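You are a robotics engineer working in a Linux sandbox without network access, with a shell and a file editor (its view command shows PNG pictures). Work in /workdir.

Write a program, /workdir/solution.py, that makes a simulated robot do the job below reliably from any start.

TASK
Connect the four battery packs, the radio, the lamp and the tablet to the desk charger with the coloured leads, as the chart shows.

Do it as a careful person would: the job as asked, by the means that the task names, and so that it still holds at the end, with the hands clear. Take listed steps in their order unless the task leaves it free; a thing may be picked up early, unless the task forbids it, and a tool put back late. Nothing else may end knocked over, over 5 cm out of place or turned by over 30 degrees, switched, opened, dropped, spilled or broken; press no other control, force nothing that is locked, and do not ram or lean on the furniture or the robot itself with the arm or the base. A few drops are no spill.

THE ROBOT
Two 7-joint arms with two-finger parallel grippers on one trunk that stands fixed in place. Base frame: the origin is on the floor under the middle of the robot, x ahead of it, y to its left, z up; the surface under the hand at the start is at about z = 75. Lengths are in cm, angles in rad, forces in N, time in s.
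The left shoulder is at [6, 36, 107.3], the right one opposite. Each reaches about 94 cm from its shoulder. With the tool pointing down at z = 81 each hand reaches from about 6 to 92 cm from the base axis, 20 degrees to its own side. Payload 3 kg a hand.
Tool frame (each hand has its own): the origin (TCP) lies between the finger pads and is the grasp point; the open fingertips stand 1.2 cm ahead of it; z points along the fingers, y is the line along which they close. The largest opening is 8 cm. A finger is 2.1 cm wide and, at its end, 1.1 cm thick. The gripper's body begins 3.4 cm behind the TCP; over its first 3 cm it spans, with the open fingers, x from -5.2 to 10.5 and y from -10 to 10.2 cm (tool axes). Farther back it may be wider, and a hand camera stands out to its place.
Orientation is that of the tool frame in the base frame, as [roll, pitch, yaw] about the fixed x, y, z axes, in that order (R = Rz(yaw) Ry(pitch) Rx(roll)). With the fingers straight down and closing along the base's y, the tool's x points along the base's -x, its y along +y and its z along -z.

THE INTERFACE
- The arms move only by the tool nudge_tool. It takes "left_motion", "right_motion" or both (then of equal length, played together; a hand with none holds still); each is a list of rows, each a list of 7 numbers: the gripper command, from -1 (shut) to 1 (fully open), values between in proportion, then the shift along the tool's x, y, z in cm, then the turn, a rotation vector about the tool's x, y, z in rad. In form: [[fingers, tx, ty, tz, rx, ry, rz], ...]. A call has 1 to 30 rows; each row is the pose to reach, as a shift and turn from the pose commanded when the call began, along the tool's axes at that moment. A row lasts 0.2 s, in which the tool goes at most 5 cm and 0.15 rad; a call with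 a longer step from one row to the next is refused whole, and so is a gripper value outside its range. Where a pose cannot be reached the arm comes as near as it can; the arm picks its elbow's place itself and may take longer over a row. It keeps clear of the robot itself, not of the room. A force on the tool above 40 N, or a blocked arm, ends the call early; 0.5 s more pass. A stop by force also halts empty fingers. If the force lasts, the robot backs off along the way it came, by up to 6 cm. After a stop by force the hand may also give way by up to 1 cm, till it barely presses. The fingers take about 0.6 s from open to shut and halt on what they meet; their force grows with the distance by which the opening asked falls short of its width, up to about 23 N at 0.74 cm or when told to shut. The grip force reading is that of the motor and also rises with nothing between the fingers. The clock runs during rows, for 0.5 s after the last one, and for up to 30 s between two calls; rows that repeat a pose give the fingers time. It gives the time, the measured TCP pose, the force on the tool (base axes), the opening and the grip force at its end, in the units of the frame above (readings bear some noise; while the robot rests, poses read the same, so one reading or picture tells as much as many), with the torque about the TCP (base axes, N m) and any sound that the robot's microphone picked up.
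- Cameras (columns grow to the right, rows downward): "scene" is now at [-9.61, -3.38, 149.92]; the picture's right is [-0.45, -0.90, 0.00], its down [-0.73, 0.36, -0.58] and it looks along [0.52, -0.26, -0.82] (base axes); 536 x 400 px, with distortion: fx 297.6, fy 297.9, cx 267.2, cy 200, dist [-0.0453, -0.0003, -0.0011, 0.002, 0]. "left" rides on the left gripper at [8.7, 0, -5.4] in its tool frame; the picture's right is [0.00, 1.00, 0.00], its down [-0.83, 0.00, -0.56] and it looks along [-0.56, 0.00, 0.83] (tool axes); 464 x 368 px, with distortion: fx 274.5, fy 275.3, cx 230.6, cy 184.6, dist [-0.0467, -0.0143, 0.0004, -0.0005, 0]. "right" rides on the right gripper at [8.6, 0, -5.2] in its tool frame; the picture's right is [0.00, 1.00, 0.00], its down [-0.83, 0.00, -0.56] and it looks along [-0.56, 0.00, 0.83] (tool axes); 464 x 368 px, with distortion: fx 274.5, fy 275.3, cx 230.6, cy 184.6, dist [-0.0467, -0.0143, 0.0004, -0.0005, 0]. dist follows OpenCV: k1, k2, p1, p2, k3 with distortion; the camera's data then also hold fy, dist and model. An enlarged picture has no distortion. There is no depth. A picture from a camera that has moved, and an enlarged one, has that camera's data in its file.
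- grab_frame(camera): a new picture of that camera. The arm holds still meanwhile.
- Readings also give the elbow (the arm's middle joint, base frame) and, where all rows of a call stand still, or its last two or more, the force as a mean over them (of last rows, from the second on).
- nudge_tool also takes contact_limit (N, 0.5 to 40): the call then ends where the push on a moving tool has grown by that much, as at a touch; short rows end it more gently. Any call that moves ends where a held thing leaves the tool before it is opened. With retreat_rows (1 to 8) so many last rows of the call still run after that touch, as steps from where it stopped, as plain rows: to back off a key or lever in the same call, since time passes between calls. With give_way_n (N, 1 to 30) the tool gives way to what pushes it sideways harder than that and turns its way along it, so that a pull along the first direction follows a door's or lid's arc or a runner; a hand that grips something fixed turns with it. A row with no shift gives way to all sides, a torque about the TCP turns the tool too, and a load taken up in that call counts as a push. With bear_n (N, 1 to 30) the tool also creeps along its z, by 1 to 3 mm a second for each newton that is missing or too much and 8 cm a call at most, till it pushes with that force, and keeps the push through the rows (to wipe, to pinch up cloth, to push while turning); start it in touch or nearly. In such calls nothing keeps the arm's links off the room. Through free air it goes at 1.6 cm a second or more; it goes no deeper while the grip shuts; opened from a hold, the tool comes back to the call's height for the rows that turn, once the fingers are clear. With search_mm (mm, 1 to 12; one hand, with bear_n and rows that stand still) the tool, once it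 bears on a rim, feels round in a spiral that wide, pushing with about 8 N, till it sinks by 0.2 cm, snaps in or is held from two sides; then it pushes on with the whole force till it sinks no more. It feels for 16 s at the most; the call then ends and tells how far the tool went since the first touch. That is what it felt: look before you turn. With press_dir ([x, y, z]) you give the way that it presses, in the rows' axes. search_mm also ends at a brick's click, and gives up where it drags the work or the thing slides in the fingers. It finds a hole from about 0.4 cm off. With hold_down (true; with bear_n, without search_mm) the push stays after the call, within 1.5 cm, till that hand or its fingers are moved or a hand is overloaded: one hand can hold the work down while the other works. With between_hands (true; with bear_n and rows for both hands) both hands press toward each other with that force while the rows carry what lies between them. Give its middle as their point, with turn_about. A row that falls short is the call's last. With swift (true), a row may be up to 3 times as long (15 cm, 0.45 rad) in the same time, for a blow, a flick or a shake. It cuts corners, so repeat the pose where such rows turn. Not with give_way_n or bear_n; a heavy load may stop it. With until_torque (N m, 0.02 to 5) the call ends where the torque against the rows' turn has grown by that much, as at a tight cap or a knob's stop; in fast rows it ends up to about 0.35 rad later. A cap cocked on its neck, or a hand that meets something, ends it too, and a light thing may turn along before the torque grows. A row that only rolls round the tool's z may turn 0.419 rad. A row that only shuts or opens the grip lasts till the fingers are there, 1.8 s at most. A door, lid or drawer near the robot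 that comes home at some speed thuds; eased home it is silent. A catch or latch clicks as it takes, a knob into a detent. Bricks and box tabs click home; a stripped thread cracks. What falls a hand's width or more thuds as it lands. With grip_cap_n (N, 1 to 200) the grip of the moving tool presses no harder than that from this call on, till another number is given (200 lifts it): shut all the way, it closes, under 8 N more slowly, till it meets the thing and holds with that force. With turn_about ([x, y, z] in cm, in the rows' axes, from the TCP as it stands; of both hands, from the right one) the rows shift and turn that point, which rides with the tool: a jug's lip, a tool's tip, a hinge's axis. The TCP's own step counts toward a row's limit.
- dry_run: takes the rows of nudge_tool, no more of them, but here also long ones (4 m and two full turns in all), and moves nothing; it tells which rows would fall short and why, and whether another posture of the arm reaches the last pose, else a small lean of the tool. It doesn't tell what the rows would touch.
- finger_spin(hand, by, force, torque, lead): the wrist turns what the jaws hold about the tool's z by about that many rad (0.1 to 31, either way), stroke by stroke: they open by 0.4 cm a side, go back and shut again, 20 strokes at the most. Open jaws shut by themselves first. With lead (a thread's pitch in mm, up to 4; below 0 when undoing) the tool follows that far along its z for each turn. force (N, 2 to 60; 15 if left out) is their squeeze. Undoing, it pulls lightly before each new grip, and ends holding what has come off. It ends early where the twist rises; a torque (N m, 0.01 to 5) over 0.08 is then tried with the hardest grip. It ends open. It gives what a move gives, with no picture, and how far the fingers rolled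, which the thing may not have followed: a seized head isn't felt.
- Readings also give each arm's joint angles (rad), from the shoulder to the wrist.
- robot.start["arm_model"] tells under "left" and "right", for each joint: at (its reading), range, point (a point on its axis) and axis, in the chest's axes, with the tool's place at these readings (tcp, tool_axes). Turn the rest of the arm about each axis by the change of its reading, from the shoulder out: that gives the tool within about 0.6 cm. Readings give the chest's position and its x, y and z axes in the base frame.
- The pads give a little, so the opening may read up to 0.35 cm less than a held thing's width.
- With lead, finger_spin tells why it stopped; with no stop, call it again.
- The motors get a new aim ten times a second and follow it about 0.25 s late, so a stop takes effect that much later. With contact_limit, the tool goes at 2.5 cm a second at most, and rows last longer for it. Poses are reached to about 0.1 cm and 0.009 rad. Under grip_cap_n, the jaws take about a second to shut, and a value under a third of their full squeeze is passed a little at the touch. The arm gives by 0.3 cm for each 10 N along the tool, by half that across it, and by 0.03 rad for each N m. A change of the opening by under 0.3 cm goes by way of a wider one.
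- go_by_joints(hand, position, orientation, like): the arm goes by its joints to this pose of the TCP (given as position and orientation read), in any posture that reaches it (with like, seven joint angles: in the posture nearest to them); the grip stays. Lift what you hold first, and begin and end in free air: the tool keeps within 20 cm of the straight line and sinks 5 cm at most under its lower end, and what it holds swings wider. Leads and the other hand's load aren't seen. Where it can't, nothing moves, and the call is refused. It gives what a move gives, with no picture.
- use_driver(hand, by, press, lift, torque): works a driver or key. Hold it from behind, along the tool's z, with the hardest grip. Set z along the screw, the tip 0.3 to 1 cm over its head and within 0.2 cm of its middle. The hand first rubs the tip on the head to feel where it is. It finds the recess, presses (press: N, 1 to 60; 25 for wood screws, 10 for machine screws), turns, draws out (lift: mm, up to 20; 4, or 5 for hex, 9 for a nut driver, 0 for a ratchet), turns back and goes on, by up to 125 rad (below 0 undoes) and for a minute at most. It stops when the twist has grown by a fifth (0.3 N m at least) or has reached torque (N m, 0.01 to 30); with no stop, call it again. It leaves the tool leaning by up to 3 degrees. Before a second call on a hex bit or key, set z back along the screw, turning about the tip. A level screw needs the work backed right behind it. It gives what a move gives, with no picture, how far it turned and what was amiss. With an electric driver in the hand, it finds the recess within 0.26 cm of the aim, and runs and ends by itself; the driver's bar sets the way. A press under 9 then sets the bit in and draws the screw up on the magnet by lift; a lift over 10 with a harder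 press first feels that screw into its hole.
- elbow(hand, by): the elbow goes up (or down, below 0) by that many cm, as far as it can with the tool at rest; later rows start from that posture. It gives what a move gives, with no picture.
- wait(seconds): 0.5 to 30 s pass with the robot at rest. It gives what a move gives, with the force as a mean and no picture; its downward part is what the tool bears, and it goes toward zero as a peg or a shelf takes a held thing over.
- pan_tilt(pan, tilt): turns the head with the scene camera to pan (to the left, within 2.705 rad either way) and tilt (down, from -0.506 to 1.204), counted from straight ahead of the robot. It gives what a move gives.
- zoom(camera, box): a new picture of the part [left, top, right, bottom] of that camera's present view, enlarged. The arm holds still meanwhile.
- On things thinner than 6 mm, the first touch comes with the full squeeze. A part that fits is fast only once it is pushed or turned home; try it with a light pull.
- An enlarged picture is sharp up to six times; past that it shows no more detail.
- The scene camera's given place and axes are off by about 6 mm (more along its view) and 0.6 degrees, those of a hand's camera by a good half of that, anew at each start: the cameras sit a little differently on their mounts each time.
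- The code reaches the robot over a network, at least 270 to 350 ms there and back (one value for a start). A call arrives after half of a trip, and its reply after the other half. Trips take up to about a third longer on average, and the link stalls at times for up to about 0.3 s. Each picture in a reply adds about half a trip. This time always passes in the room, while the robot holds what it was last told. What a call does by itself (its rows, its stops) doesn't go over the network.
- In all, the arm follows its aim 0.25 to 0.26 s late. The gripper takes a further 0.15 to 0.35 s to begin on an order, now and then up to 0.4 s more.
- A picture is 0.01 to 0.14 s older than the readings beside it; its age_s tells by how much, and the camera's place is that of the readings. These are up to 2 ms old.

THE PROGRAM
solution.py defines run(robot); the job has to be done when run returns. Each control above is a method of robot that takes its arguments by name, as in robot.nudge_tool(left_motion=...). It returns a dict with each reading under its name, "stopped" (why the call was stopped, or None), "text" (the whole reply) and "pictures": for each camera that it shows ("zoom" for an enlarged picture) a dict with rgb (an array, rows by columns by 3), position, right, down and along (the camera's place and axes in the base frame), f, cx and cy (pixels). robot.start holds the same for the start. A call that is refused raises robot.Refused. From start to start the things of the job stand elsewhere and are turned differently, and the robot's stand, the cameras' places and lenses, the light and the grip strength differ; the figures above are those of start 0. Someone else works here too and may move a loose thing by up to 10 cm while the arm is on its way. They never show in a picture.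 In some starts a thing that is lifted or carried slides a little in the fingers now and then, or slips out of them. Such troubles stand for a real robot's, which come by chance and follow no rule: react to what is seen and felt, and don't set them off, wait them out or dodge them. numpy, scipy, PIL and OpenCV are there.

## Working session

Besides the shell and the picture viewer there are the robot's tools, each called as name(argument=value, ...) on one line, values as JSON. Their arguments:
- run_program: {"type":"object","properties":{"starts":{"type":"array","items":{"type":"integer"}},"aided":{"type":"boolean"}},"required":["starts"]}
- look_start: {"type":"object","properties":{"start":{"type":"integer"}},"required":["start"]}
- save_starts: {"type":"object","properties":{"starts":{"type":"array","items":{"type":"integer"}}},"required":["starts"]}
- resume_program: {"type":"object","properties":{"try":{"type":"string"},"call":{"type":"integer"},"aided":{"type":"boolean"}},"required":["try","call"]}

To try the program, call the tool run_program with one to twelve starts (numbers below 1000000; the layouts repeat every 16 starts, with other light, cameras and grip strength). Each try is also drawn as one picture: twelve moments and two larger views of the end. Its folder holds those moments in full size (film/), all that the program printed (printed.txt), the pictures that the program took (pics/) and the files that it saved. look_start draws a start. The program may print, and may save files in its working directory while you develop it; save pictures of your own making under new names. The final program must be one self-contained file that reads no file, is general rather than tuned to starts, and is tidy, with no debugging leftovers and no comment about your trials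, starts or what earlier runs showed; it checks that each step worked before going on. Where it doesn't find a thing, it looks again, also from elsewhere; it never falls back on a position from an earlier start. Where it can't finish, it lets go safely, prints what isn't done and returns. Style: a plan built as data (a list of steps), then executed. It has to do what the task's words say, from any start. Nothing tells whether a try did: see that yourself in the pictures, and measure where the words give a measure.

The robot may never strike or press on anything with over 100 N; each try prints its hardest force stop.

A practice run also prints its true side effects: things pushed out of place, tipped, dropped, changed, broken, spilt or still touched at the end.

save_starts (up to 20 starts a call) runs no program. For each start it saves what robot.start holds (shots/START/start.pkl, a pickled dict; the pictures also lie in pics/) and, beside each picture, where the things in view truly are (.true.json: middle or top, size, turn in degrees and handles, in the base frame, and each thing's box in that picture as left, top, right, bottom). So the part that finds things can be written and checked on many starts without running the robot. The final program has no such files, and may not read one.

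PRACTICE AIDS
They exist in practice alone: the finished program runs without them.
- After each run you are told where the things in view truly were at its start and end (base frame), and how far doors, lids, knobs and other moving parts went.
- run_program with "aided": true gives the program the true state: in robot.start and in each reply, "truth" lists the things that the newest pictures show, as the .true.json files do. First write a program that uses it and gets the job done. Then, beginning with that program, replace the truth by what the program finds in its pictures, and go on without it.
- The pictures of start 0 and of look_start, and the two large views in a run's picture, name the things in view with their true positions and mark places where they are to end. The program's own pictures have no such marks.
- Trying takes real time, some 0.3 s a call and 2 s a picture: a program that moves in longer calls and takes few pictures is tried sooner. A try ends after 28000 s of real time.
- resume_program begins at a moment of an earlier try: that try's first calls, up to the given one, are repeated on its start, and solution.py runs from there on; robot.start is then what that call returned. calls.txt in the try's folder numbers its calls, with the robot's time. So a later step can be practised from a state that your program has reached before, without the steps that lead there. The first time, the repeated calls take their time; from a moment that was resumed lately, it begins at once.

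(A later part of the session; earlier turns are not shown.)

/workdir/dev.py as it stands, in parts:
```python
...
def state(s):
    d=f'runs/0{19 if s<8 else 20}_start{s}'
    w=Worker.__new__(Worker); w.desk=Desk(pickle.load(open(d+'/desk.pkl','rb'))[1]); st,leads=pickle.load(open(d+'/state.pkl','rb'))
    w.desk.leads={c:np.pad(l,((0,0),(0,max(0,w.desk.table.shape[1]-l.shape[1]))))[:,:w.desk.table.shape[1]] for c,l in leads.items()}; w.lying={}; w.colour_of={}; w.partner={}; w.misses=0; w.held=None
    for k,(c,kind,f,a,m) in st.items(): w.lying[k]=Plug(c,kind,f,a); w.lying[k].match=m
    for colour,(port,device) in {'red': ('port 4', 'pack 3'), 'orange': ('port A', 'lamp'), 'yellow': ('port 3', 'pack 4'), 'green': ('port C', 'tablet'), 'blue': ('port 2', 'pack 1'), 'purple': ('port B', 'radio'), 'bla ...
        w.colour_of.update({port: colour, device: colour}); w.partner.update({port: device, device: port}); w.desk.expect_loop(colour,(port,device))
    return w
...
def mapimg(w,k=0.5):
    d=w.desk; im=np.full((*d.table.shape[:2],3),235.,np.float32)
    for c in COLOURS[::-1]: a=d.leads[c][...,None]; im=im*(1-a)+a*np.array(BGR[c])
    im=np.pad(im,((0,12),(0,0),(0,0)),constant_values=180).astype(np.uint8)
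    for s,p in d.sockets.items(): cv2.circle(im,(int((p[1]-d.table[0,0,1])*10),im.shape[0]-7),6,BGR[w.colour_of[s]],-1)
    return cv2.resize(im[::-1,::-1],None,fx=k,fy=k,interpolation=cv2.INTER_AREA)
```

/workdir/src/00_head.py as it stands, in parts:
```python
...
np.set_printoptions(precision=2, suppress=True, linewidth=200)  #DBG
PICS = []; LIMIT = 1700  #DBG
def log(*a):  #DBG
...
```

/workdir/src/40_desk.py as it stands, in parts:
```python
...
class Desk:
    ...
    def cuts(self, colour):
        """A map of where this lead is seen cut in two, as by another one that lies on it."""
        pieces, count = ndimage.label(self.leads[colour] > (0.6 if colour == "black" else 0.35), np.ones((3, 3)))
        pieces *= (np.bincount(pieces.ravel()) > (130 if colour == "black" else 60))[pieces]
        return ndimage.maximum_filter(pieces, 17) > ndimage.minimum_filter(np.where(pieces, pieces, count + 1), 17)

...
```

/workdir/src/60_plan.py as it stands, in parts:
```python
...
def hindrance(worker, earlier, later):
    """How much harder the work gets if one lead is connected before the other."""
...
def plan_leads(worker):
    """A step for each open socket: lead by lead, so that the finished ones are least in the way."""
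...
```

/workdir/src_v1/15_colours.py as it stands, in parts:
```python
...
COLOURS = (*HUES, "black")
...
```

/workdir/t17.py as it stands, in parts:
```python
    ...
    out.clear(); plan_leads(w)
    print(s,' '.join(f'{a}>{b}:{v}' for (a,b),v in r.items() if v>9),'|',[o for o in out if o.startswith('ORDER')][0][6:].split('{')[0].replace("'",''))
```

```bash
cd /workdir && cat src/30_plugs.py; cat > t18.py <<'E'
from dev import *
import dev
out=[]
dev.log=lambda *a: out.append(' '.join(map(str,a)))
ims=[]
for s in eval(sys.argv[1]):
    w=state(s); C={c:w.desk.cuts(c) for c in COLOURS}
    r={(a,b):(C[b]&(w.desk.leads[a]>0.6)).sum() for a,b in itertools.permutations(COLOURS,2)}
    ims.append(mapimg(w,1.0))
    out.clear(); plan_leads(w)
    print(s,' '.join(f'{a}>{b}:{v}' for (a,b),v in r.items() if v>9),'|',[o for o in out if o.startswith('ORDER')][0][6:].replace("'",''))
    for (a,b),v in r.items():
        if v>9: print('   ',a,'first',round(float(hindrance(w,a,b)),1),b,'first',round(float(hindrance(w,b,a)),1))
cv2.imwrite('m.png',np.vstack([i[:,:min(j.shape[1] for j in ims)] for i in ims]))
E
python t18.py "(10,12)"
```

```text
# ---------------------------------------------------------------- plugs

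# length, width and height of the body, length of the metal tip
PLUG_SIZES = {"round": (2.4, 1.1, 1.1, 0.9), "flat": (2.3, 1.6, 0.9, 0.95), "small": (2.3, 1.3, 0.9, 0.7),
              "cable": (2.8, 0.4, 0.4, 0.0)}
BOOT_LENGTH, CABLE_RADIUS, BODY_ROUNDING = 0.95, 0.2, 0.2
MAP_STEP = 0.1

# how far a plug's pose may be off before a picture: along, aside, up, roll, pitch, yaw
LYING = np.array([1.0, 1.0, 0.1, 0.06, 0.05, 0.5])
LEANING = np.array([1.0, 1.0, 0.5, 0.4, 0.2, 0.5])
HELD = np.array([0.25, 0.04, 0.4, 0.02, 0.2, 0.02])
SEATED = np.array([0.6, 0.1, 0.05, 0.03, 0.03, 0.05])


class Plug:
    """A plug's pose: `front` is the middle of its body's front, the first of its `axes` points along the tip.

    `spin` turns the body of a round plug about its tip, which makes no difference to the socket.
    """

    def __init__(self, colour, kind, front, axes, spin=0.0):
        self.colour, self.kind, self.front, self.axes, self.spin, self.match = colour, kind, front, axes, spin, 0.0
        self.length, self.width, self.height, self.tip = PLUG_SIZES[kind]
        self.yaw, self.roll = np.arctan2(axes[1, 0], axes[0, 0]), -np.arctan2(axes[2, 1], axes[2, 2])
        self.middle = self.point(-self.length / 2)
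    def __repr__(self):  #DBG
        return f"{self.colour} {self.kind} {self.front} ypr {Rotation.from_matrix(self.axes).as_euler('ZYX')} m{self.match:.2f}"  #DBG

    def point(self, along):
        return self.front + along * self.axes[:, 0]

    def at(self, front, axes):
        return Plug(self.colour, self.kind, front, axes, self.spin)

    def moved(self, by):
        return self.at(self.front + self.axes @ by[:3], self.axes @ Rotation.from_rotvec(by[3:]).as_matrix())

    def seen_from(self, position, rotation):
        """The plug in the frame of a hand with this pose."""
        return self.at((self.front - position) @ rotation, rotation.T @ self.axes)

    def carried_by(self, position, rotation):
        """A held plug in the base frame, for this pose of the hand."""
        return self.at(position + rotation @ self.front, rotation @ self.axes)

    def hand_pose(self, front, axes):
        """The pose of the hand that puts a held plug there."""
        rotation = axes @ self.axes.T
        return front - rotation @ self.front, rotation

    def corners(self, margin=0.0):
        half = np.array([self.length, self.width, self.height]) / 2 + margin
        return self.middle + grid(*np.outer(half, [-1, 1])).reshape(-1, 3) @ (self.axes @ turning(0, self.spin)).T

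    def parts(self):
        """Body, boot and the cable's beginning, each as the points of a convex core and a radius around it."""
        ring = np.roll(heading(np.arange(8) * np.pi / 4), 1, -1) @ self.axes.T
        rear, end = self.point(-self.length), self.point(-self.length - BOOT_LENGTH)
        return [(self.corners(-BODY_ROUNDING), BODY_ROUNDING), (np.r_[rear + 0.38 * ring, end + 0.26 * ring], 0.0),
                (np.array([end, end - self.axes[:, 0]]), CABLE_RADIUS)]


def level(yaw=0.0, pitch=0.0, roll=0.0):
    """The axes of a plug that was level and pointed ahead, after the hand has turned it by these angles."""
    return attitude(yaw, pitch, roll) @ attitude().T


def hull_distance(points, corners):
    """Signed distance of plane points from the convex hull of `corners`."""
    start = corners[cv2.convexHull(corners.astype(np.float32), returnPoints=False)[:, 0]]
    ex, ey = (np.roll(start, -1, 0) - start).T[..., None]
    dx, dy = points[:, 0] - start[:, :1], points[:, 1] - start[:, 1:]
    along = np.clip((dx * ex + dy * ey) / (ex * ex + ey * ey + 1e-9), 0, 1)
    distance = np.sqrt(((dx - along * ex) ** 2 + (dy - along * ey) ** 2).min(0))
    side = dx * ey - dy * ex
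    return np.where((side < 0).all(0) | (side > 0).all(0), -distance, distance)


class Outline:
    """What a picture shows within `reach` of a plug, on a plane through it that faces the camera."""

    STEP = 0.06

    def __init__(self, view, plug, reach):
        self.eye, self.centre = view.position, plug.middle
        self.sight = (self.centre - self.eye) / np.linalg.norm(self.centre - self.eye)
        across = np.cross(view.axes[:, 1], self.sight)
        across /= np.linalg.norm(across)
        self.plane = np.array([across, np.cross(self.sight, across)])
        solid = np.concatenate([self.flatten(core)[0] for core, _ in plug.parts()[:2]])
        spans = [np.arange(low - reach - 0.2, high + reach + 0.2, self.STEP) for low, high in zip(solid.min(0), solid.max(0))]
        flat = np.stack(np.meshgrid(*spans, indexing="ij"), -1)
        own, seen = view.sample(self.centre + flat @ self.plane, view.masks[plug.colour])
        hidden = view.sample(self.centre + flat @ self.plane, view.covered(plug.colour))[0]
        if plug.colour == "black":
            own = ndimage.grey_closing(own, 7)
        self.points, usable = flat.reshape(-1, 2), (seen & (hidden < 0.3)).ravel()
        distance = self.distance(plug, 2)
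        self.visible = usable[distance < 0].mean()
        cable, scale = self.flatten(np.array([plug.point(-plug.length - BOOT_LENGTH - more) for more in (0.4, 2.5)]))
        usable &= (distance < reach) & ((hull_distance(self.points, cable) > 0.45 * scale) | (distance < -0.1))
        self.points, self.own = self.points[usable], own.ravel()[usable]

    def flatten(self, points):
        rays = points - self.eye
        scale = (self.centre - self.eye) @ self.sight / (rays @ self.sight)
        return rays @ self.plane.T * scale[:, None], scale.mean()

    def distance(self, plug, count=3):
        flat = [(*self.flatten(core), radius) for core, radius in plug.parts()[:count]]
        return np.min([hull_distance(self.points, core) - radius * scale for core, scale, radius in flat], 0)


def fit_plug(prior, views, spread):
    """The pose that matches the plug's outline in the pictures best; `spread` is how far `prior` may be off."""
    by = np.zeros(6)
    for reach, softness in ((0.7, 0.16), (0.45, 0.09), (0.3, 0.06)):
        plug = prior.moved(by)
        outlines = [Outline(view, plug, reach) for view in views]
        if min(len(outline.own) for outline in outlines) < 80:
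            return plug
        own = np.concatenate([outline.own for outline in outlines])
        distance, *nudged = [np.concatenate([outline.distance(pose) for outline in outlines])
                             for pose in [plug] + [prior.moved(by + nudge) for nudge in 0.02 * np.eye(6)]]
        slope, weight, change = (np.array(nudged) - distance).T / 0.02, 6 * softness, np.zeros(6)
        for _ in range(6):
            edge = np.tanh((distance + slope @ change) / softness)
            jacobian = slope * (0.5 * (edge * edge - 1) / softness)[:, None]
            change -= np.linalg.solve(weight * jacobian.T @ jacobian + np.diag(spread ** -2.0),
                                      weight * jacobian.T @ (0.5 - 0.5 * edge - own) + (by + change) / spread ** 2)
            change = np.clip(change, -reach, reach)
        by += change
    plug = prior.moved(by)
    overlaps = [np.array([0.5 - 0.5 * np.tanh(outline.distance(plug) / softness), outline.own]) for outline in outlines]
    plug.match = min(pair.min(0).sum() / (pair.max(0).sum() + 1e-6) for pair in overlaps)
    plug.match *= min(1, 0.4 + max(outline.visible for outline in outlines))
    return plug


def plug_filters(yaw):
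    """Averaging kernels for the two halves of a plug's body, its boot, and the places that it leaves free."""
    span = np.arange(-26, 27) * MAP_STEP
    x, y = np.meshgrid(span, span, indexing="ij")
    along, aside = x * np.cos(yaw) + y * np.sin(yaw), np.abs(y * np.cos(yaw) - x * np.sin(yaw))
    zones = ((0, 1.0, 0, 0.46), (-1.0, 0, 0, 0.46), (-2.5, -1.4, 0, 0.2), (1.6, 2.3, 0, 0.46), (-2.4, -1.7, 0.55, 0.9))
    masks = [(along > a) & (along <= b) & (aside >= c) & (aside < d) for a, b, c, d in zones]
    return [(mask / mask.sum()).astype(np.float32).ravel() for mask in masks]


PLUG_YAWS = np.arange(-18, 18) * np.pi / 18
PLUG_FILTERS = np.array([plug_filters(yaw) for yaw in PLUG_YAWS]).transpose(1, 2, 0)


def spot_plugs(view, colour, kinds, table):
    """What may be plugs of that colour on `table` (a grid MAP_STEP apart), each as {kind: its fit as that kind}."""
    own, seen = view.sample(table + 0.6 * UP, view.masks[colour])
    if colour == "black":
        own = ndimage.grey_closing(own, 4)
    own = np.pad(own * seen, 26)
    filled = np.maximum(own, 0.5 * np.pad(view.sample(table + 0.6 * UP, view.covered(colour))[0] * seen, 26))
    solid = ndimage.uniform_filter(own, 9)[26:-26:2, 26:-26:2]
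    spots = 2 * np.argwhere(solid > 0.45)[np.argsort(-solid[solid > 0.45])[:1200]]
    if not len(spots):
        return []
    own, filled = (np.array([image[i:i + 53, j:j + 53].ravel() for i, j in spots]) for image in (own, filled))
    front, rear, boot, ahead, beside = PLUG_FILTERS
    score = np.minimum(filled @ front, filled @ rear) + 0.4 * filled @ boot - 0.6 * own @ ahead - 0.5 * own @ beside
    found, tried = [], []
    for n in np.argsort(-score.max(1)):
        middle, yaw = table[tuple(spots[n])], PLUG_YAWS[score[n].argmax()]
        if score[n].max() < 0.7 or len(tried) == 4:
            break
        if all(np.linalg.norm(middle - other) > 1.1 for other in tried):
            tried.append(middle)
            guesses = [Plug(colour, kind, middle + heading(yaw) * 1.15 + UP * PLUG_SIZES[kind][2] / 2, level(yaw))
                       for kind in set(kinds)]
            found.append({guess.kind: fit_plug(guess, [view], LYING) for guess in guesses})
            log("      cand", round(float(score[n].max()), 2), list(found[-1].values()))  #DBG
    return found


def best_plugs(spotted, kinds):
    """Of the spotted ones, the different plugs that match the kinds best; one for each kind, or None."""
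    def worth(plugs):
        real = [plug for plug in plugs if plug]
        if any(np.linalg.norm(a.middle - b.middle) < 1.0 for a, b in itertools.combinations(real, 2)):
            return -1
        return sum(plug.match - 0.66 for plug in real)

    return max(itertools.product(*([None] + [fits[kind] for fits in spotted] for kind in kinds)), key=worth)
10 green>blue:44 black>red:36 | (black, red, yellow, blue, green, orange, purple) {(black, red): 1.7, (black, yellow): 6.7, (blue, green): 6.0, (green, orange): 0.5, (green, purple): 2.5}
    green first 8.2 blue first 6.0
    black first 1.7 red first 13.0
12 green>blue:32 | (black, red, yellow, orange, blue, purple, green) {(black, red): 0.8, (orange, green): 1.0, (blue, green): 5.3, (purple, green): 3.0}
    green first 8.7 blue first 5.3
```

View /workdir/m.png

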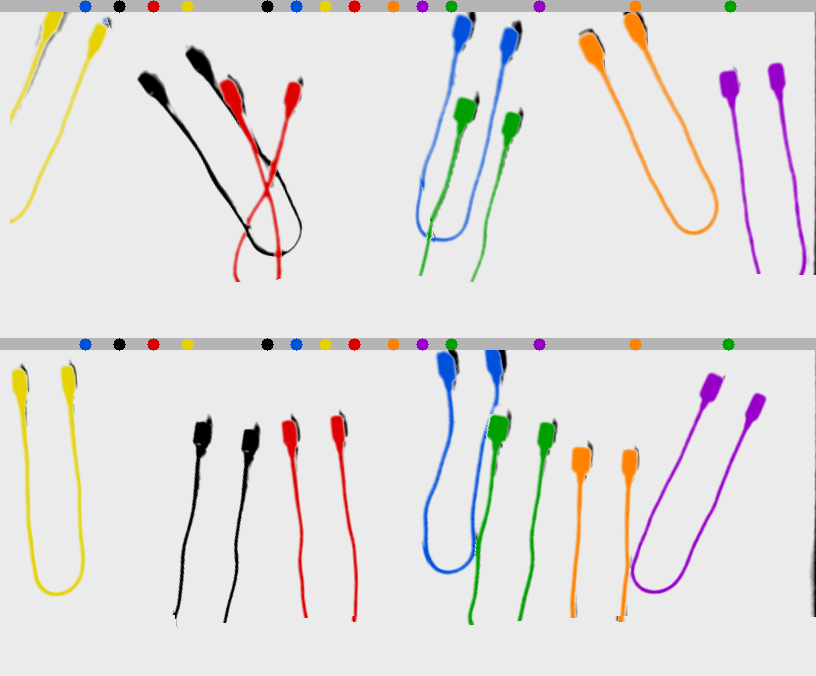

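```bash
cd /workdir && sed -i 's/LIMIT = 1700/LIMIT = 2200/' src/00_head.py && python build.py && python -c "import ast;ast.parse(open('solution.py').read())" && wc -l solution.py && cat st.py lg.sh lq.sh sh.py
```

```text
1629 lines
1629 solution.py
import sys,glob,re,collections,numpy as np
R=collections.defaultdict(list); T=collections.Counter()
for f in sorted(glob.glob(f'runs/{sys.argv[1]}_start*/log.txt')):
    L=open(f).read().split('\n')
    for i,l in enumerate(L):
        if l.startswith('STEP'): sock=' '.join(l.split()[2:-3])
        if l.startswith('TROUBLE'): T[l[8:]]+=1
        if l.startswith('    held'): kind=l.split()[2]
        if l.startswith('    patch'): p=float(l.split()[1])
        if l.startswith('    pushed'):
            v=np.array(re.findall(r'\[([-\d. e]+)\]$',l)[0].split(),float); r='snap' if 'snap' in l else 'fail'; v2=v
            for m in L[i+1:i+4]:
                if m.startswith('    searched'): r='search' if 'snap' in m else 'fail'; v2=np.array(re.findall(r'\[([-\d. e]+)\]$',m)[0].split(),float)
            R[kind].append((r,p,*v,*v2))
            if r=='fail' or len(sys.argv)>2 and r=='search': print(f.split('/')[1],i,sock,r,p,v,v2)
for k,v in R.items():
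    print(k,collections.Counter(x[0] for x in v))
    for r in ('snap','search'):
        a=np.array([x[1:] for x in v if x[0]==r])
        if len(a): print('   ',r,'patch',np.percentile(a[:,0],[0,25,50]).round(2),'mean',a[:,1:].mean(0).round(2),'sd',a[:,1:].std(0).round(2))
print(dict(T))
#!/bin/bash
# lg.sh run_dir from to
sed -n "$2,$3p" runs/$1/log.txt | grep -v " cand " | sed -E 's/ q \[[^]]*\]//; s/<genexpr> //; s/ err \[[^]]*\]//; s/ +/ /g; s/stopped in row ([0-9]+) \(right hand\): the force on the tool changed by as much as was asked; the commanded pose now ?l?/TOUCH \1/; s/stopped in row ([0-9]+) \(right hand\): /STOP \1 /; s/\[ /[/g; s/ \]/]/g' | cut -c1-${4:-210}
#!/bin/bash
sed -n "$2,$3p" runs/$1/log.txt | grep -vE " cand |PIC|found" | sed -E 's/<genexpr> //; s/ err \[[^]]*\]//; s/ F \[[^]]*\]//; s/ +/ /g; s/stopped in row ([0-9]+) \(right hand\): the force on the tool changed by as much as was asked; the commanded pose now ?l?/TOUCH \1/; s/stopped in row ([0-9]+) \(right hand\): /STOP \1 /; s/\[ /[/g; s/ \]/]/g; s/, /,/g' | cut -c1-${4:-210}
# sh.py run cols gain n...
import sys
from dev import *
d,cols,gain=sys.argv[1],int(sys.argv[2]),float(sys.argv[3]); ims=[]
for n in sys.argv[4:]:
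    dd,n=(n.split(':') if ':' in n else (d,n))
    im=np.clip(cv2.imread(picfile(dd,int(n)))*gain,0,255).astype(np.uint8)
    cv2.putText(im,str(n),(3,16),0,0.6,(0,255,255),2); ims.append(im)
while len(ims)%cols: ims.append(np.zeros_like(ims[0]))
H=max(i.shape[0] for i in ims);W=max(i.shape[1] for i in ims)
ims=[np.pad(i,((0,H-i.shape[0]),(0,W-i.shape[1]),(0,0))) for i in ims]
cv2.imwrite('m.png',np.vstack([np.hstack(ims[i:i+cols]) for i in range(0,len(ims),cols)]))
```

run_program(starts=[17,19,23,26,29,20,22,24,25,27,28,31])

```text
start 17: the program ran to its end; ended at 1736 s after 713 calls; force stops 0; side effects: none; picture: runs/023_start17/film.png
truly, at the start (base frame, cm): yellow charging lead middle [43.0, 9.7, 75.2]; yellow barrel plug middle [55.3, 9.3, 75.5], turned -103.0 degrees; yellow barrel plug middle [54.2, 4.6, 75.5], turned -103.0 degrees; black charging lead middle [44.7, -13.6, 75.3]; black barrel plug middle [54.5, -6.2, 75.5], turned -63.0 degrees; black barrel plug middle [56.7, -10.5, 75.5], turned -63.0 degrees; red charging lead middle [33.1, -19.1, 75.3]; red barrel plug middle [45.1, -14.5, 75.5], turned -75.0 degrees; red barrel plug middle [44.5, -19.1, 75.6], turned -69.0 degrees; blue charging lead middle [41.2, -23.9, 75.3]; blue barrel plug middle [52.0, -20.5, 75.5], turned -86.0 degrees; blue barrel plug middle [54.2, -24.5, 75.5], turned -83.0 degrees; green charging lead middle [40.3, -37.5, 75.2]; green flat plug middle [52.5, -35.7, 75.4], turned -93.0 degrees; green small plug middle [52.1, -40.5, 75.4], turned -93.0 degrees; orange charging lead middle [35.2, -54.0, 75.2]
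truly, at the end (base frame, cm): yellow charging lead middle [44.4, -13.1, 76.9]; yellow barrel plug middle [55.3, -20.2, 78.6], turned -92.0 degrees; yellow barrel plug middle [55.3, -6.6, 78.6], turned -87.0 degrees; black charging lead middle [45.1, -7.5, 76.7]; black barrel plug middle [55.3, 0.3, 78.6], turned -89.0 degrees; black barrel plug middle [55.1, -14.5, 78.6], turned -90.0 degrees; red charging lead middle [46.2, -13.8, 76.6]; red barrel plug middle [55.3, -3.1, 78.7], turned 3.0 degrees; red barrel plug middle [55.3, -23.2, 78.6], turned -90.0 degrees; blue charging lead middle [46.2, -6.4, 77.0]; blue barrel plug middle [55.3, -17.4, 78.5], turned -175.0 degrees; blue barrel plug middle [55.3, 3.7, 78.6], turned -91.0 degrees; green charging lead middle [45.9, -45.6, 76.5]; green flat plug middle [55.2, -32.8, 78.6], turned -93.0 degrees; green small plug middle [55.2, -60.6, 78.6], turned -95.0 degrees; orange charging lead middle [38.2, -24.9, 75.8]
lamp: the arm can't get there clear of the wall and of itself
Not connected: lamp

start 19: the program ran to its end; ended at 2074 s after 860 calls; force stops 1, the hardest at 40 N; side effects: none; picture: runs/023_start19/film.png
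truly, at the start (base frame, cm): yellow charging lead middle [44.7, 19.8, 75.4]; yellow barrel plug middle [56.9, 20.3, 75.5], turned -96.0 degrees; yellow barrel plug middle [56.4, 15.7, 75.5], turned -105.0 degrees; black charging lead middle [44.4, 14.1, 75.2]; black barrel plug middle [55.2, 8.5, 75.5], turned -122.0 degrees; black barrel plug middle [52.4, 4.6, 75.5], turned -126.0 degrees; red charging lead middle [40.2, 0.7, 75.2]; red barrel plug middle [52.5, -0.3, 75.5], turned -106.0 degrees; red barrel plug middle [51.2, -4.9, 75.5], turned -106.0 degrees; blue charging lead middle [45.3, -9.3, 75.2]; blue barrel plug middle [57.6, -10.0, 75.5], turned -105.0 degrees; blue barrel plug middle [56.4, -14.7, 75.5], turned -105.0 degrees; green charging lead middle [36.0, -24.9, 75.3]; green flat plug middle [46.5, -19.0, 75.4], turned -68.0 degrees; green small plug middle [48.2, -23.4, 75.4], turned -72.0 degrees; orange charging lead middle [37.5, -30.3, 75.2]
truly, at the end (base frame, cm): yellow charging lead middle [50.1, 2.5, 76.6]; yellow barrel plug middle [60.3, -5.3, 78.6], turned -91.0 degrees; yellow barrel plug middle [60.3, 8.5, 78.6], turned -89.0 degrees; black charging lead middle [49.0, 8.6, 76.3]; black barrel plug middle [60.3, 15.3, 78.6], turned -90.0 degrees; black barrel plug middle [60.3, 0.5, 78.6], turned -90.0 degrees; red charging lead middle [49.6, 1.4, 76.6]; red barrel plug middle [60.3, 11.9, 78.5], turned -90.0 degrees; red barrel plug middle [60.3, -8.2, 78.6], turned -90.0 degrees; blue charging lead middle [52.4, 10.1, 78.0]; blue barrel plug middle [60.1, -2.3, 78.6], turned -93.0 degrees; blue barrel plug middle [60.3, 18.7, 78.6], turned -90.0 degrees; green charging lead middle [51.6, -28.7, 76.8]; green flat plug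 middle [60.3, -17.9, 78.6], turned -90.0 degrees; green small plug middle [60.0, -45.1, 78.6], turned -109.0 degrees; orange charging lead middle [32.5, -36.3, 74.2]
lamp: the arm can't get there clear of the wall and of itself
port A: its plug wasn't found
port A: its plug wasn't found
lamp: the fingers don't hold it alone
Not connected: port A, lamp

start 23: the program ran to its end; ended at 972 s after 385 calls; force stops 0; side effects: none; picture: runs/023_start23/film.png
truly, at the start (base frame, cm): yellow charging lead middle [46.7, 17.2, 75.4]; yellow barrel plug middle [57.7, 23.3, 75.5], turned -69.0 degrees; yellow barrel plug middle [58.5, 18.6, 75.5], turned -75.0 degrees; black charging lead middle [45.7, 8.6, 75.4]; black barrel plug middle [57.7, 7.4, 75.5], turned -104.0 degrees; black barrel plug middle [56.7, 2.7, 75.5], turned -106.0 degrees; red charging lead middle [40.8, -5.6, 75.2]; red barrel plug middle [52.3, -2.3, 75.5], turned -84.0 degrees; red barrel plug middle [53.1, -4.8, 75.5], turned -80.0 degrees; blue charging lead middle [40.7, -11.0, 75.4]; blue barrel plug middle [53.1, -10.5, 75.5], turned -97.0 degrees; blue barrel plug middle [52.2, -15.1, 75.5], turned -101.0 degrees; green charging lead middle [41.9, -18.4, 75.2]; green flat plug middle [54.1, -20.4, 75.4], turned -110.0 degrees; green small plug middle [52.3, -24.8, 75.4], turned -110.0 degrees; orange charging lead middle [46.5, -28.3, 75.2]
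truly, at the end (base frame, cm): yellow charging lead middle [50.2, 4.1, 77.5]; yellow barrel plug middle [60.3, -5.3, 78.6], turned -90.0 degrees; yellow barrel plug middle [60.3, 8.5, 78.5], turned -90.0 degrees; black charging lead middle [49.3, 8.7, 76.5]; black barrel plug middle [60.3, 15.3, 78.6], turned -87.0 degrees; black barrel plug middle [60.3, 0.5, 78.5], turned -90.0 degrees; red charging lead middle [49.6, 1.4, 76.4]; red barrel plug middle [60.3, 11.9, 78.6], turned -90.0 degrees; red barrel plug middle [60.3, -8.2, 78.6], turned -90.0 degrees; blue charging lead middle [49.9, 7.5, 77.7]; blue barrel plug middle [60.3, -2.4, 78.6], turned -90.0 degrees; blue barrel plug middle [60.3, 18.7, 78.6], turned -90.0 degrees; green charging lead middle [51.0, -30.6, 76.4]; green flat plug middle [60.3, -18.0, 78.6], turned -87.0 degrees; green small plug middle [60.1, -45.5, 78.6], turned -96.0 degrees; orange charging lead middle [51.2, -25.1, 76.3]
All leads are connected.

start 26: the program ran to its end; ended at 1733 s after 684 calls; force stops 0; side effects: none; picture: runs/023_start26/film.png
truly, at the start (base frame, cm): yellow charging lead middle [48.3, 24.4, 75.2]; yellow barrel plug middle [60.3, 21.8, 75.5], turned -113.0 degrees; yellow barrel plug middle [58.4, 17.4, 75.5], turned -113.0 degrees; black charging lead middle [44.7, 3.1, 75.3]; black barrel plug middle [53.6, 12.1, 75.5], turned -54.0 degrees; black barrel plug middle [56.0, 7.4, 75.5], turned -57.0 degrees; red charging lead middle [41.3, 1.0, 75.5]; red barrel plug middle [52.7, -2.1, 75.6], turned -103.0 degrees; red barrel plug middle [52.9, 4.0, 75.6], turned -67.0 degrees; blue charging lead middle [46.9, -18.4, 75.2]; blue barrel plug middle [59.2, -19.1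, 75.5], turned -105.0 degrees; blue barrel plug middle [58.0, -23.8, 75.5], turned -105.0 degrees; green charging lead middle [38.8, -18.4, 75.3]; green flat plug middle [51.1, -19.3, 75.4], turned -105.0 degrees; green small plug middle [49.6, -23.9, 75.4], turned -105.0 degrees; orange charging lead middle [47.4, -39.2, 75.2]
truly, at the end (base frame, cm): yellow charging lead middle [49.8, 2.3, 76.8]; yellow barrel plug middle [60.3, -5.3, 78.6], turned -90.0 degrees; yellow barrel plug middle [60.3, 8.5, 78.5], turned -90.0 degrees; black charging lead middle [49.2, 6.8, 76.4]; black barrel plug middle [60.3, 15.3, 78.5], turned -90.0 degrees; black barrel plug middle [60.1, 0.5, 78.6], turned -90.0 degrees; red charging lead middle [51.7, 1.4, 77.8]; red barrel plug middle [60.3, 11.9, 78.6], turned 124.0 degrees; red barrel plug middle [60.3, -8.2, 78.5], turned -90.0 degrees; blue charging lead middle [57.3, 1.0, 78.8]; blue barrel plug middle [60.1, -2.6, 78.6], turned -82.0 degrees; blue barrel plug middle [60.2, 18.4, 78.6], turned -80.0 degrees; green charging lead middle [57.3, -25.4, 78.1]; green flat plug middle [60.2, -17.7, 78.5], turned -96.0 degrees; green small plug middle [60.1, -45.0, 78.6], turned -114.0 degrees; orange charging lead middle [50.1, -24.4, 76.6]
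pack 3: the fingers don't hold it alone
All leads are connected.

start 29: the program ran to its end; ended at 1091 s after 431 calls; force stops 0; side effects: none; picture: runs/023_start29/film.png
truly, at the start (base frame, cm): yellow charging lead middle [54.9, 9.8, 75.2]; yellow barrel plug middle [67.1, 12.1, 75.5], turned -91.0 degrees; yellow barrel plug middle [67.0, 7.3, 75.5], turned -91.0 degrees; black charging lead middle [54.1, 3.4, 75.2]; black barrel plug middle [66.4, 3.8, 75.5], turned -99.0 degrees; black barrel plug middle [65.6, -0.9, 75.5], turned -99.0 degrees; red charging lead middle [55.4, -4.7, 76.5]; red barrel plug middle [67.4, -2.7, 75.5], turned -103.0 degrees; red barrel plug middle [67.1, -7.5, 75.5], turned -46.0 degrees; blue charging lead middle [54.4, -9.7, 75.3]; blue barrel plug middle [65.9, -14.3, 75.5], turned -125.0 degrees; blue barrel plug middle [63.1, -18.2, 75.5], turned -123.0 degrees; green charging lead middle [56.8, -29.5, 75.2]; green flat plug middle [69.0, -28.0, 75.4], turned -94.0 degrees; green small plug middle [68.6, -32.8, 75.4], turned -94.0 degrees; orange charging lead middle [52.5, -44.0, 75.2]
truly, at the end (base frame, cm): yellow charging lead middle [65.0, -1.0, 77.1]; yellow barrel plug middle [75.3, -10.3, 78.6], turned -90.0 degrees; yellow barrel plug middle [75.3, 3.5, 78.6], turned -90.0 degrees; black charging lead middle [64.1, 3.6, 76.2]; black barrel plug middle [75.3, 10.3, 78.6], turned -90.0 degrees; black barrel plug middle [75.3, -4.4, 78.5], turned -91.0 degrees; red charging lead middle [65.9, -2.2, 77.6]; red barrel plug middle [75.3, 6.9, 78.5], turned -154.0 degrees; red barrel plug middle [75.3, -13.2, 78.5], turned 90.0 degrees; blue charging lead middle [65.4,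 2.5, 77.7]; blue barrel plug middle [75.3, -7.4, 78.6], turned -90.0 degrees; blue barrel plug middle [75.3, 13.7, 78.6], turned -90.0 degrees; green charging lead middle [66.3, -35.8, 76.4]; green flat plug middle [75.2, -23.0, 78.6], turned -84.0 degrees; green small plug middle [75.1, -50.5, 78.6], turned -95.0 degrees; orange charging lead middle [65.5, -30.4, 76.4]
All leads are connected.

start 20: the program ran to its end; ended at 1795 s after 736 calls; force stops 3, the hardest at 40 N; side effects: none; picture: runs/023_start20/film.png
truly, at the start (base frame, cm): yellow charging lead middle [48.3, -2.7, 75.2]; yellow barrel plug middle [60.3, 0.4, 75.5], turned -86.0 degrees; yellow barrel plug middle [60.6, -4.4, 75.5], turned -86.0 degrees; black charging lead middle [50.5, -10.8, 75.2]; black barrel plug middle [62.7, -9.7, 75.5], turned -96.0 degrees; black barrel plug middle [62.2, -14.5, 75.5], turned -96.0 degrees; red charging lead middle [50.4, -20.7, 75.2]; red barrel plug middle [62.6, -21.7, 75.5], turned -106.0 degrees; red barrel plug middle [61.3, -26.3, 75.5], turned -106.0 degrees; blue charging lead middle [48.4, -29.2, 75.2]; blue barrel plug middle [61.0, -30.0, 75.5], turned -95.0 degrees; blue barrel plug middle [59.3, -33.6, 75.5], turned -102.0 degrees; green charging lead middle [51.3, -38.4, 75.2]; green flat plug middle [63.5, -40.7, 75.4], turned -107.0 degrees; green small plug middle [61.5, -44.9, 75.4], turned -113.0 degrees; orange charging lead middle [45.8, -57.5, 75.4]
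truly, at the end (base frame, cm): yellow charging lead middle [59.9, -18.3, 76.9]; yellow barrel plug middle [70.3, -25.3, 78.5], turned -90.0 degrees; yellow barrel plug middle [70.3, -11.5, 78.6], turned -90.0 degrees; black charging lead middle [58.9, -12.6, 76.4]; black barrel plug middle [70.3, -4.7, 78.6], turned -90.0 degrees; black barrel plug middle [70.3, -19.5, 78.6], turned -90.0 degrees; red charging lead middle [59.5, -18.4, 76.6]; red barrel plug middle [70.3, -8.1, 78.5], turned -90.0 degrees; red barrel plug middle [70.3, -28.2, 78.6], turned -90.0 degrees; blue charging lead middle [61.3, -11.9, 77.2]; blue barrel plug middle [70.3, -22.4, 78.6], turned -90.0 degrees; blue barrel plug middle [70.3, -1.3, 78.6], turned -90.0 degrees; green charging lead middle [62.1, -50.6, 76.8]; green flat plug middle [70.2, -38.0, 78.6], turned -85.0 degrees; green small plug middle [70.1, -65.5, 78.6], turned -97.0 degrees; orange charging lead middle [64.8, -49.4, 76.7]
port B: its cable is out of the hand's reach
tablet: the plug needs a better grip
lamp: something is under the fingers
Not connected: port B, lamp

start 22: the program ran to its end; ended at 862 s after 332 calls; force stops 0; side effects: none; picture: runs/023_start22/film.png
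truly, at the start (base frame, cm): yellow charging lead middle [36.6, 10.0, 75.2]; yellow barrel plug middle [48.9, 8.6, 75.5], turned -108.0 degrees; yellow barrel plug middle [47.4, 4.1, 75.5], turned -108.0 degrees; black charging lead middle [46.7, -5.4, 75.2]; black barrel plug middle [58.8, -3.0, 75.5], turned -90.0 degrees; black barrel plug middle [58.9, -7.8, 75.5], turned -90.0 degrees; red charging lead middle [42.4, -13.7, 75.2]; red barrel plug middle [54.6, -13.0, 75.5], turned -98.0 degrees; red barrel plug middle [54.0, -17.8, 75.5], turned -98.0 degrees; blue charging lead middle [44.1, -31.4, 75.3]; blue barrel plug middle [55.6, -27.2, 75.5], turned -81.0 degrees; blue barrel plug middle [56.4, -31.9, 75.5], turned -81.0 degrees; green charging lead middle [35.3, -27.3, 75.2]; green flat plug middle [47.3, -24.3, 75.4], turned -87.0 degrees; green small plug middle [47.3, -29.2, 75.4], turned -87.0 degrees; orange charging lead middle [43.8, -42.3, 75.2]
truly, at the end (base frame, cm): yellow charging lead middle [49.9, -8.2, 76.8]; yellow barrel plug middle [60.3, -15.3, 78.6], turned -91.0 degrees; yellow barrel plug middle [60.3, -1.5, 78.6], turned -90.0 degrees; black charging lead middle [48.9, -2.3, 76.4]; black barrel plug middle [60.3, 5.3, 78.6], turned -90.0 degrees; black barrel plug middle [60.3, -9.5, 78.6], turned -90.0 degrees; red charging lead middle [49.5, -8.4, 76.7]; red barrel plug middle [60.3, 1.9, 78.6], turned -90.0 degrees; red barrel plug middle [60.3, -18.2, 78.6], turned -90.0 degrees; blue charging lead middle [50.3, -3.0, 78.3]; blue barrel plug middle [60.3, -12.4, 78.6], turned -90.0 degrees; blue barrel plug middle [60.3, 8.7, 78.6], turned -90.0 degrees; green charging lead middle [51.2, -39.7, 76.6]; green flat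 plug middle [60.3, -27.9, 78.6], turned -90.0 degrees; green small plug middle [60.1, -55.4, 78.6], turned -100.0 degrees; orange charging lead middle [50.8, -35.5, 76.3]
All leads are connected.

start 24: the program ran to its end; ended at 1140 s after 468 calls; force stops 0; side effects: none; picture: runs/023_start24/film.png
truly, at the start (base frame, cm): yellow charging lead middle [45.0, 11.6, 75.3]; yellow barrel plug middle [56.6, 15.7, 75.5], turned -82.0 degrees; yellow barrel plug middle [57.3, 11.0, 75.6], turned -82.0 degrees; black charging lead middle [40.8, -6.2, 74.9]; black barrel plug middle [53.5, -3.3, 75.5], turned -87.0 degrees; black barrel plug middle [52.1, -9.6, 75.6], turned -89.0 degrees; red charging lead middle [54.6, 7.0, 75.2]; red barrel plug middle [66.4, 3.5, 75.5], turned -118.0 degrees; red barrel plug middle [64.1, -0.8, 75.5], turned -118.0 degrees; blue charging lead middle [51.9, -9.0, 75.2]; blue barrel plug middle [64.0, -8.4, 75.5], turned -101.0 degrees; blue barrel plug middle [63.7, -13.4, 75.5], turned -96.0 degrees; green charging lead middle [51.9, -22.8, 75.3]; green flat plug middle [62.9, -19.6, 75.4], turned -97.0 degrees; green small plug middle [64.8, -24.5, 75.4], turned -87.0 degrees; orange charging lead middle [44.6, -24.9, 75.2]
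truly, at the end (base frame, cm): yellow charging lead middle [60.5, 4.7, 77.5]; yellow barrel plug middle [70.3, -5.3, 78.6], turned -90.0 degrees; yellow barrel plug middle [70.3, 8.5, 78.6], turned -90.0 degrees; black charging lead middle [60.1, 7.5, 77.6]; black barrel plug middle [70.3, 0.5, 78.7], turned -90.0 degrees; black barrel plug middle [70.3, 15.3, 78.6], turned -90.0 degrees; red charging lead middle [59.7, 2.2, 76.3]; red barrel plug middle [70.3, 11.9, 78.6], turned -90.0 degrees; red barrel plug middle [70.3, -8.2, 78.5], turned -90.0 degrees; blue charging lead middle [60.3, 7.8, 77.9]; blue barrel plug middle [70.3, -2.4, 78.5], turned -90.0 degrees; blue barrel plug middle [70.3, 18.7, 78.6], turned -89.0 degrees; green charging lead middle [60.5, -31.7, 76.7]; green flat plug middle [70.3, -17.9, 78.5], turned -90.0 degrees; green small plug middle [70.0, -45.2, 78.6], turned -106.0 degrees; orange charging lead middle [60.2, -24.5, 76.3]
port B: its cable is out of the hand's reach
Not connected: port B

start 25: the program ran to its end; ended at 1531 s after 617 calls; force stops 0; side effects: none; picture: runs/023_start25/film.png
truly, at the start (base frame, cm): yellow charging lead middle [37.3, -2.3, 75.2]; yellow barrel plug middle [49.3, 0.3, 75.5], turned -89.0 degrees; yellow barrel plug middle [49.4, -4.5, 75.5], turned -89.0 degrees; black charging lead middle [46.1, -8.2, 75.2]; black barrel plug middle [58.2, -6.0, 75.5], turned -91.0 degrees; black barrel plug middle [58.2, -10.8, 75.5], turned -91.0 degrees; red charging lead middle [45.6, -16.2, 75.2]; red barrel plug middle [57.9, -16.5, 75.5], turned -103.0 degrees; red barrel plug middle [56.9, -21.2, 75.5], turned -103.0 degrees; blue charging lead middle [45.6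, -31.0, 75.2]; blue barrel plug middle [56.5, -25.3, 75.5], turned -74.0 degrees; blue barrel plug middle [57.8, -29.9, 75.5], turned -74.0 degrees; green charging lead middle [45.9, -46.1, 75.4]; green flat plug middle [56.5, -39.8, 75.5], turned -69.0 degrees; green small plug middle [57.6, -43.6, 75.5], turned -74.0 degrees; orange charging lead middle [46.1, -46.2, 75.4]
truly, at the end (base frame, cm): yellow charging lead middle [49.9, -18.4, 77.0]; yellow barrel plug middle [60.3, -25.3, 78.6], turned -90.0 degrees; yellow barrel plug middle [60.3, -11.5, 78.6], turned -90.0 degrees; black charging lead middle [48.9, -12.3, 76.3]; black barrel plug middle [60.3, -4.7, 78.5], turned -90.0 degrees; black barrel plug middle [60.3, -19.5, 78.5], turned -91.0 degrees; red charging lead middle [49.6, -17.6, 76.2]; red barrel plug middle [60.3, -8.1, 78.6], turned -90.0 degrees; red barrel plug middle [60.2, -28.1, 78.6], turned -93.0 degrees; blue charging lead middle [51.5, -11.9, 77.0]; blue barrel plug middle [60.3, -22.4, 78.6], turned -90.0 degrees; blue barrel plug middle [60.3, -1.3, 78.6], turned -90.0 degrees; green charging lead middle [57.0, -52.4, 78.2]; green flat plug middle [60.3, -37.9, 78.6], turned 91.0 degrees; green small plug middle [60.1, -65.4, 78.6], turned 81.0 degrees; orange charging lead middle [53.1, -43.5, 78.6]
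port A: the plug slipped out
All leads are connected.

start 27: the program crashed; ended at 600 s after 234 calls; force stops 0; side effects: none; picture: runs/023_start27/film.png
truly, at the start (base frame, cm): yellow charging lead middle [43.7, -6.4, 75.2]; yellow barrel plug middle [54.4, -0.4, 75.5], turned -72.0 degrees; yellow barrel plug middle [55.9, -5.0, 75.5], turned -72.0 degrees; black charging lead middle [45.5, -18.4, 75.2]; black barrel plug middle [56.3, -12.4, 75.5], turned -72.0 degrees; black barrel plug middle [57.8, -17.0, 75.5], turned -72.0 degrees; red charging lead middle [43.3, -30.5, 75.2]; red barrel plug middle [52.5, -22.2, 75.5], turned -59.0 degrees; red barrel plug middle [54.6, -26.4, 75.5], turned -66.0 degrees; blue charging lead middle [45.6, -37.4, 75.2]; blue barrel plug middle [56.6, -31.9, 75.5], turned -73.0 degrees; blue barrel plug middle [57.9, -36.5, 75.5], turned -80.0 degrees; green charging lead middle [44.9, -44.1, 75.2]; green flat plug middle [56.6, -40.2, 75.4], turned -83.0 degrees; green small plug middle [57.1, -45.0, 75.4], turned -83.0 degrees; orange charging lead middle [46.6, -57.3, 75.2]
truly, at the end (base frame, cm): yellow charging lead middle [49.9, -18.4, 76.9]; yellow barrel plug middle [60.3, -25.3, 78.6], turned -90.0 degrees; yellow barrel plug middle [60.3, -11.5, 78.6], turned -89.0 degrees; black charging lead middle [48.9, -12.4, 76.4]; black barrel plug middle [60.3, -4.7, 78.5], turned -90.0 degrees; black barrel plug middle [60.3, -19.5, 78.6], turned -90.0 degrees; red charging lead middle [49.5, -18.5, 76.5]; red barrel plug middle [60.3, -8.1, 78.5], turned -90.0 degrees; red barrel plug middle [60.3, -28.2, 78.6], turned -90.0 degrees; blue charging lead middle [51.3, -12.0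, 77.1]; blue barrel plug middle [60.3, -22.4, 78.6], turned -90.0 degrees; green charging lead middle [46.9, -40.6, 75.9]; green flat plug middle [60.3, -37.9, 78.6], turned -90.0 degrees; green small plug middle [56.9, -45.0, 75.4], turned -84.0 degrees; orange charging lead middle [46.6, -57.3, 75.2]; orange flat plug middle [58.0, -52.6, 75.4], turned -79.0 degrees
tablet: the arm can't get there clear of the wall and of itself
lamp: the arm can't get there clear of the wall and of itself
port A: the arm can't get there clear of the wall and of itself
port B: the arm can't get there clear of the wall and of itself
radio: the arm can't get there clear of the wall and of itself
inspect: the arm can't get there clear of the wall and of itself
Stopped: the arm can't get there clear of the wall and of itself
Traceback (most recent call last):
  File "solution.py", line 1626, in run
    worker.withdraw()
    ~~~~~~~~~~~~~~~^^
  File "solution.py", line 1535, in withdraw
    self.travel(self.desk.sockets["port A"] + (-20, 0, 26), attitude(), opening=8)
    ~~~~~~~~~~~^^^^^^^^^^^^^^^^^^^^^^^^^^^^^^^^^^^^^^^^^^^^^^^^^^^^^^^^^^^^^^^^^^^
  File "solution.py", line 1211, in travel
    if not hand.reach(*across, goal, step=step, then=later, **options):
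           ~~~~~~~~~~^^^^^^^^^^^^^^^^^^^^^^^^^^^^^^^^^^^^^^^^^^^^^^^^^
  File "solution.py", line 243, in reach
    raise Awkward("the arm can't get there clear of the wall and of itself")
<run_path>.Awkward: the arm can't get there clear of the wall and of itself

start 28: the program ran to its end; ended at 983 s after 374 calls; force stops 0; side effects: none; picture: runs/023_start28/film.png
truly, at the start (base frame, cm): yellow charging lead middle [40.7, 6.9, 75.2]; yellow barrel plug middle [52.6, 10.1, 75.5], turned -86.0 degrees; yellow barrel plug middle [52.9, 5.4, 75.5], turned -86.0 degrees; black charging lead middle [35.2, -8.7, 75.2]; black barrel plug middle [47.5, -8.1, 75.5], turned -99.0 degrees; black barrel plug middle [46.8, -12.9, 75.5], turned -99.0 degrees; red charging lead middle [35.9, -20.4, 75.2]; red barrel plug middle [47.6, -16.9, 75.5], turned -85.0 degrees; red barrel plug middle [48.1, -21.6, 75.5], turned -85.0 degrees; blue charging lead middle [42.7, -33.6, 75.2]; blue barrel plug middle [54.3, -32.6, 75.5], turned -84.0 degrees; blue barrel plug middle [54.8, -37.3, 75.5], turned -83.0 degrees; green charging lead middle [35.9, -38.2, 75.2]; green flat plug middle [48.2, -37.7, 75.4], turned -99.0 degrees; green small plug middle [47.4, -42.4, 75.4], turned -99.0 degrees; orange charging lead middle [32.9, -47.7, 75.2]
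truly, at the end (base frame, cm): yellow charging lead middle [45.0, -13.1, 76.8]; yellow barrel plug middle [55.3, -20.3, 78.6], turned -89.0 degrees; yellow barrel plug middle [55.3, -6.5, 78.6], turned -90.0 degrees; black charging lead middle [43.9, -7.0, 76.4]; black barrel plug middle [55.3, 0.3, 78.6], turned -90.0 degrees; black barrel plug middle [55.3, -14.4, 78.6], turned -91.0 degrees; red charging lead middle [44.4, -13.1, 76.6]; red barrel plug middle [55.3, -3.1, 78.6], turned -89.0 degrees; red barrel plug middle [55.3, -23.2, 78.5], turned -90.0 degrees; blue charging lead middle [46.1, -8.3, 77.6]; blue barrel plug middle [55.3, -17.4, 78.6], turned -89.0 degrees; blue barrel plug middle [55.3, 3.7, 78.6], turned -90.0 degrees; green charging lead middle [46.5, -45.9, 76.1]; green flat plug middle [55.3, -32.9, 78.6], turned -90.0 degrees; green small plug middle [55.1, -60.5, 78.6], turned -96.0 degrees; orange charging lead middle [45.0, -39.4, 76.4]
All leads are connected.

start 31: the program ran to its end; ended at 1114 s after 432 calls; force stops 0; side effects: none; picture: runs/023_start31/film.png
truly, at the start (base frame, cm): yellow charging lead middle [50.8, 4.6, 75.2]; yellow barrel plug middle [63.0, 6.4, 75.5], turned -92.0 degrees; yellow barrel plug middle [62.8, 1.6, 75.5], turned -92.0 degrees; black charging lead middle [47.0, -8.7, 75.4]; black barrel plug middle [57.9, -2.8, 75.6], turned -70.0 degrees; black barrel plug middle [59.1, -7.2, 75.6], turned -71.0 degrees; red charging lead middle [52.8, -8.5, 75.2]; red barrel plug middle [64.2, -13.2, 75.5], turned -125.0 degrees; red barrel plug middle [61.5, -17.1, 75.5], turned -123.0 degrees; blue charging lead middle [47.7, -24.4, 75.2]; blue barrel plug middle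 [59.6, -21.3, 75.5], turned -86.0 degrees; blue barrel plug middle [59.9, -26.1, 75.5], turned -86.0 degrees; green charging lead middle [44.4, -33.8, 75.3]; green flat plug middle [56.9, -33.6, 75.4], turned -96.0 degrees; green small plug middle [55.4, -38.2, 75.5], turned -101.0 degrees; orange charging lead middle [51.9, -33.5, 75.4]
truly, at the end (base frame, cm): yellow charging lead middle [55.3, -5.9, 77.1]; yellow barrel plug middle [65.3, -15.3, 78.6], turned -90.0 degrees; yellow barrel plug middle [65.3, -1.5, 78.5], turned -91.0 degrees; black charging lead middle [53.0, -0.9, 75.9]; black barrel plug middle [65.3, 5.3, 78.5], turned -90.0 degrees; black barrel plug middle [63.8, -9.1, 75.6], turned -97.0 degrees; red charging lead middle [54.8, -8.0, 76.4]; red barrel plug middle [65.3, 1.9, 78.5], turned -88.0 degrees; red barrel plug middle [65.3, -18.2, 78.5], turned -89.0 degrees; blue charging lead middle [55.9, -2.3, 77.7]; blue barrel plug middle [65.3, -12.4, 78.6], turned -90.0 degrees; blue barrel plug middle [65.3, 8.7, 78.6], turned -90.0 degrees; green charging lead middle [56.4, -40.8, 76.2]; green flat plug middle [65.3, -27.9, 78.6], turned -89.0 degrees; green small plug middle [65.1, -55.5, 78.6], turned -96.0 degrees; orange charging lead middle [55.8, -34.6, 76.0]
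All leads are connected.
```

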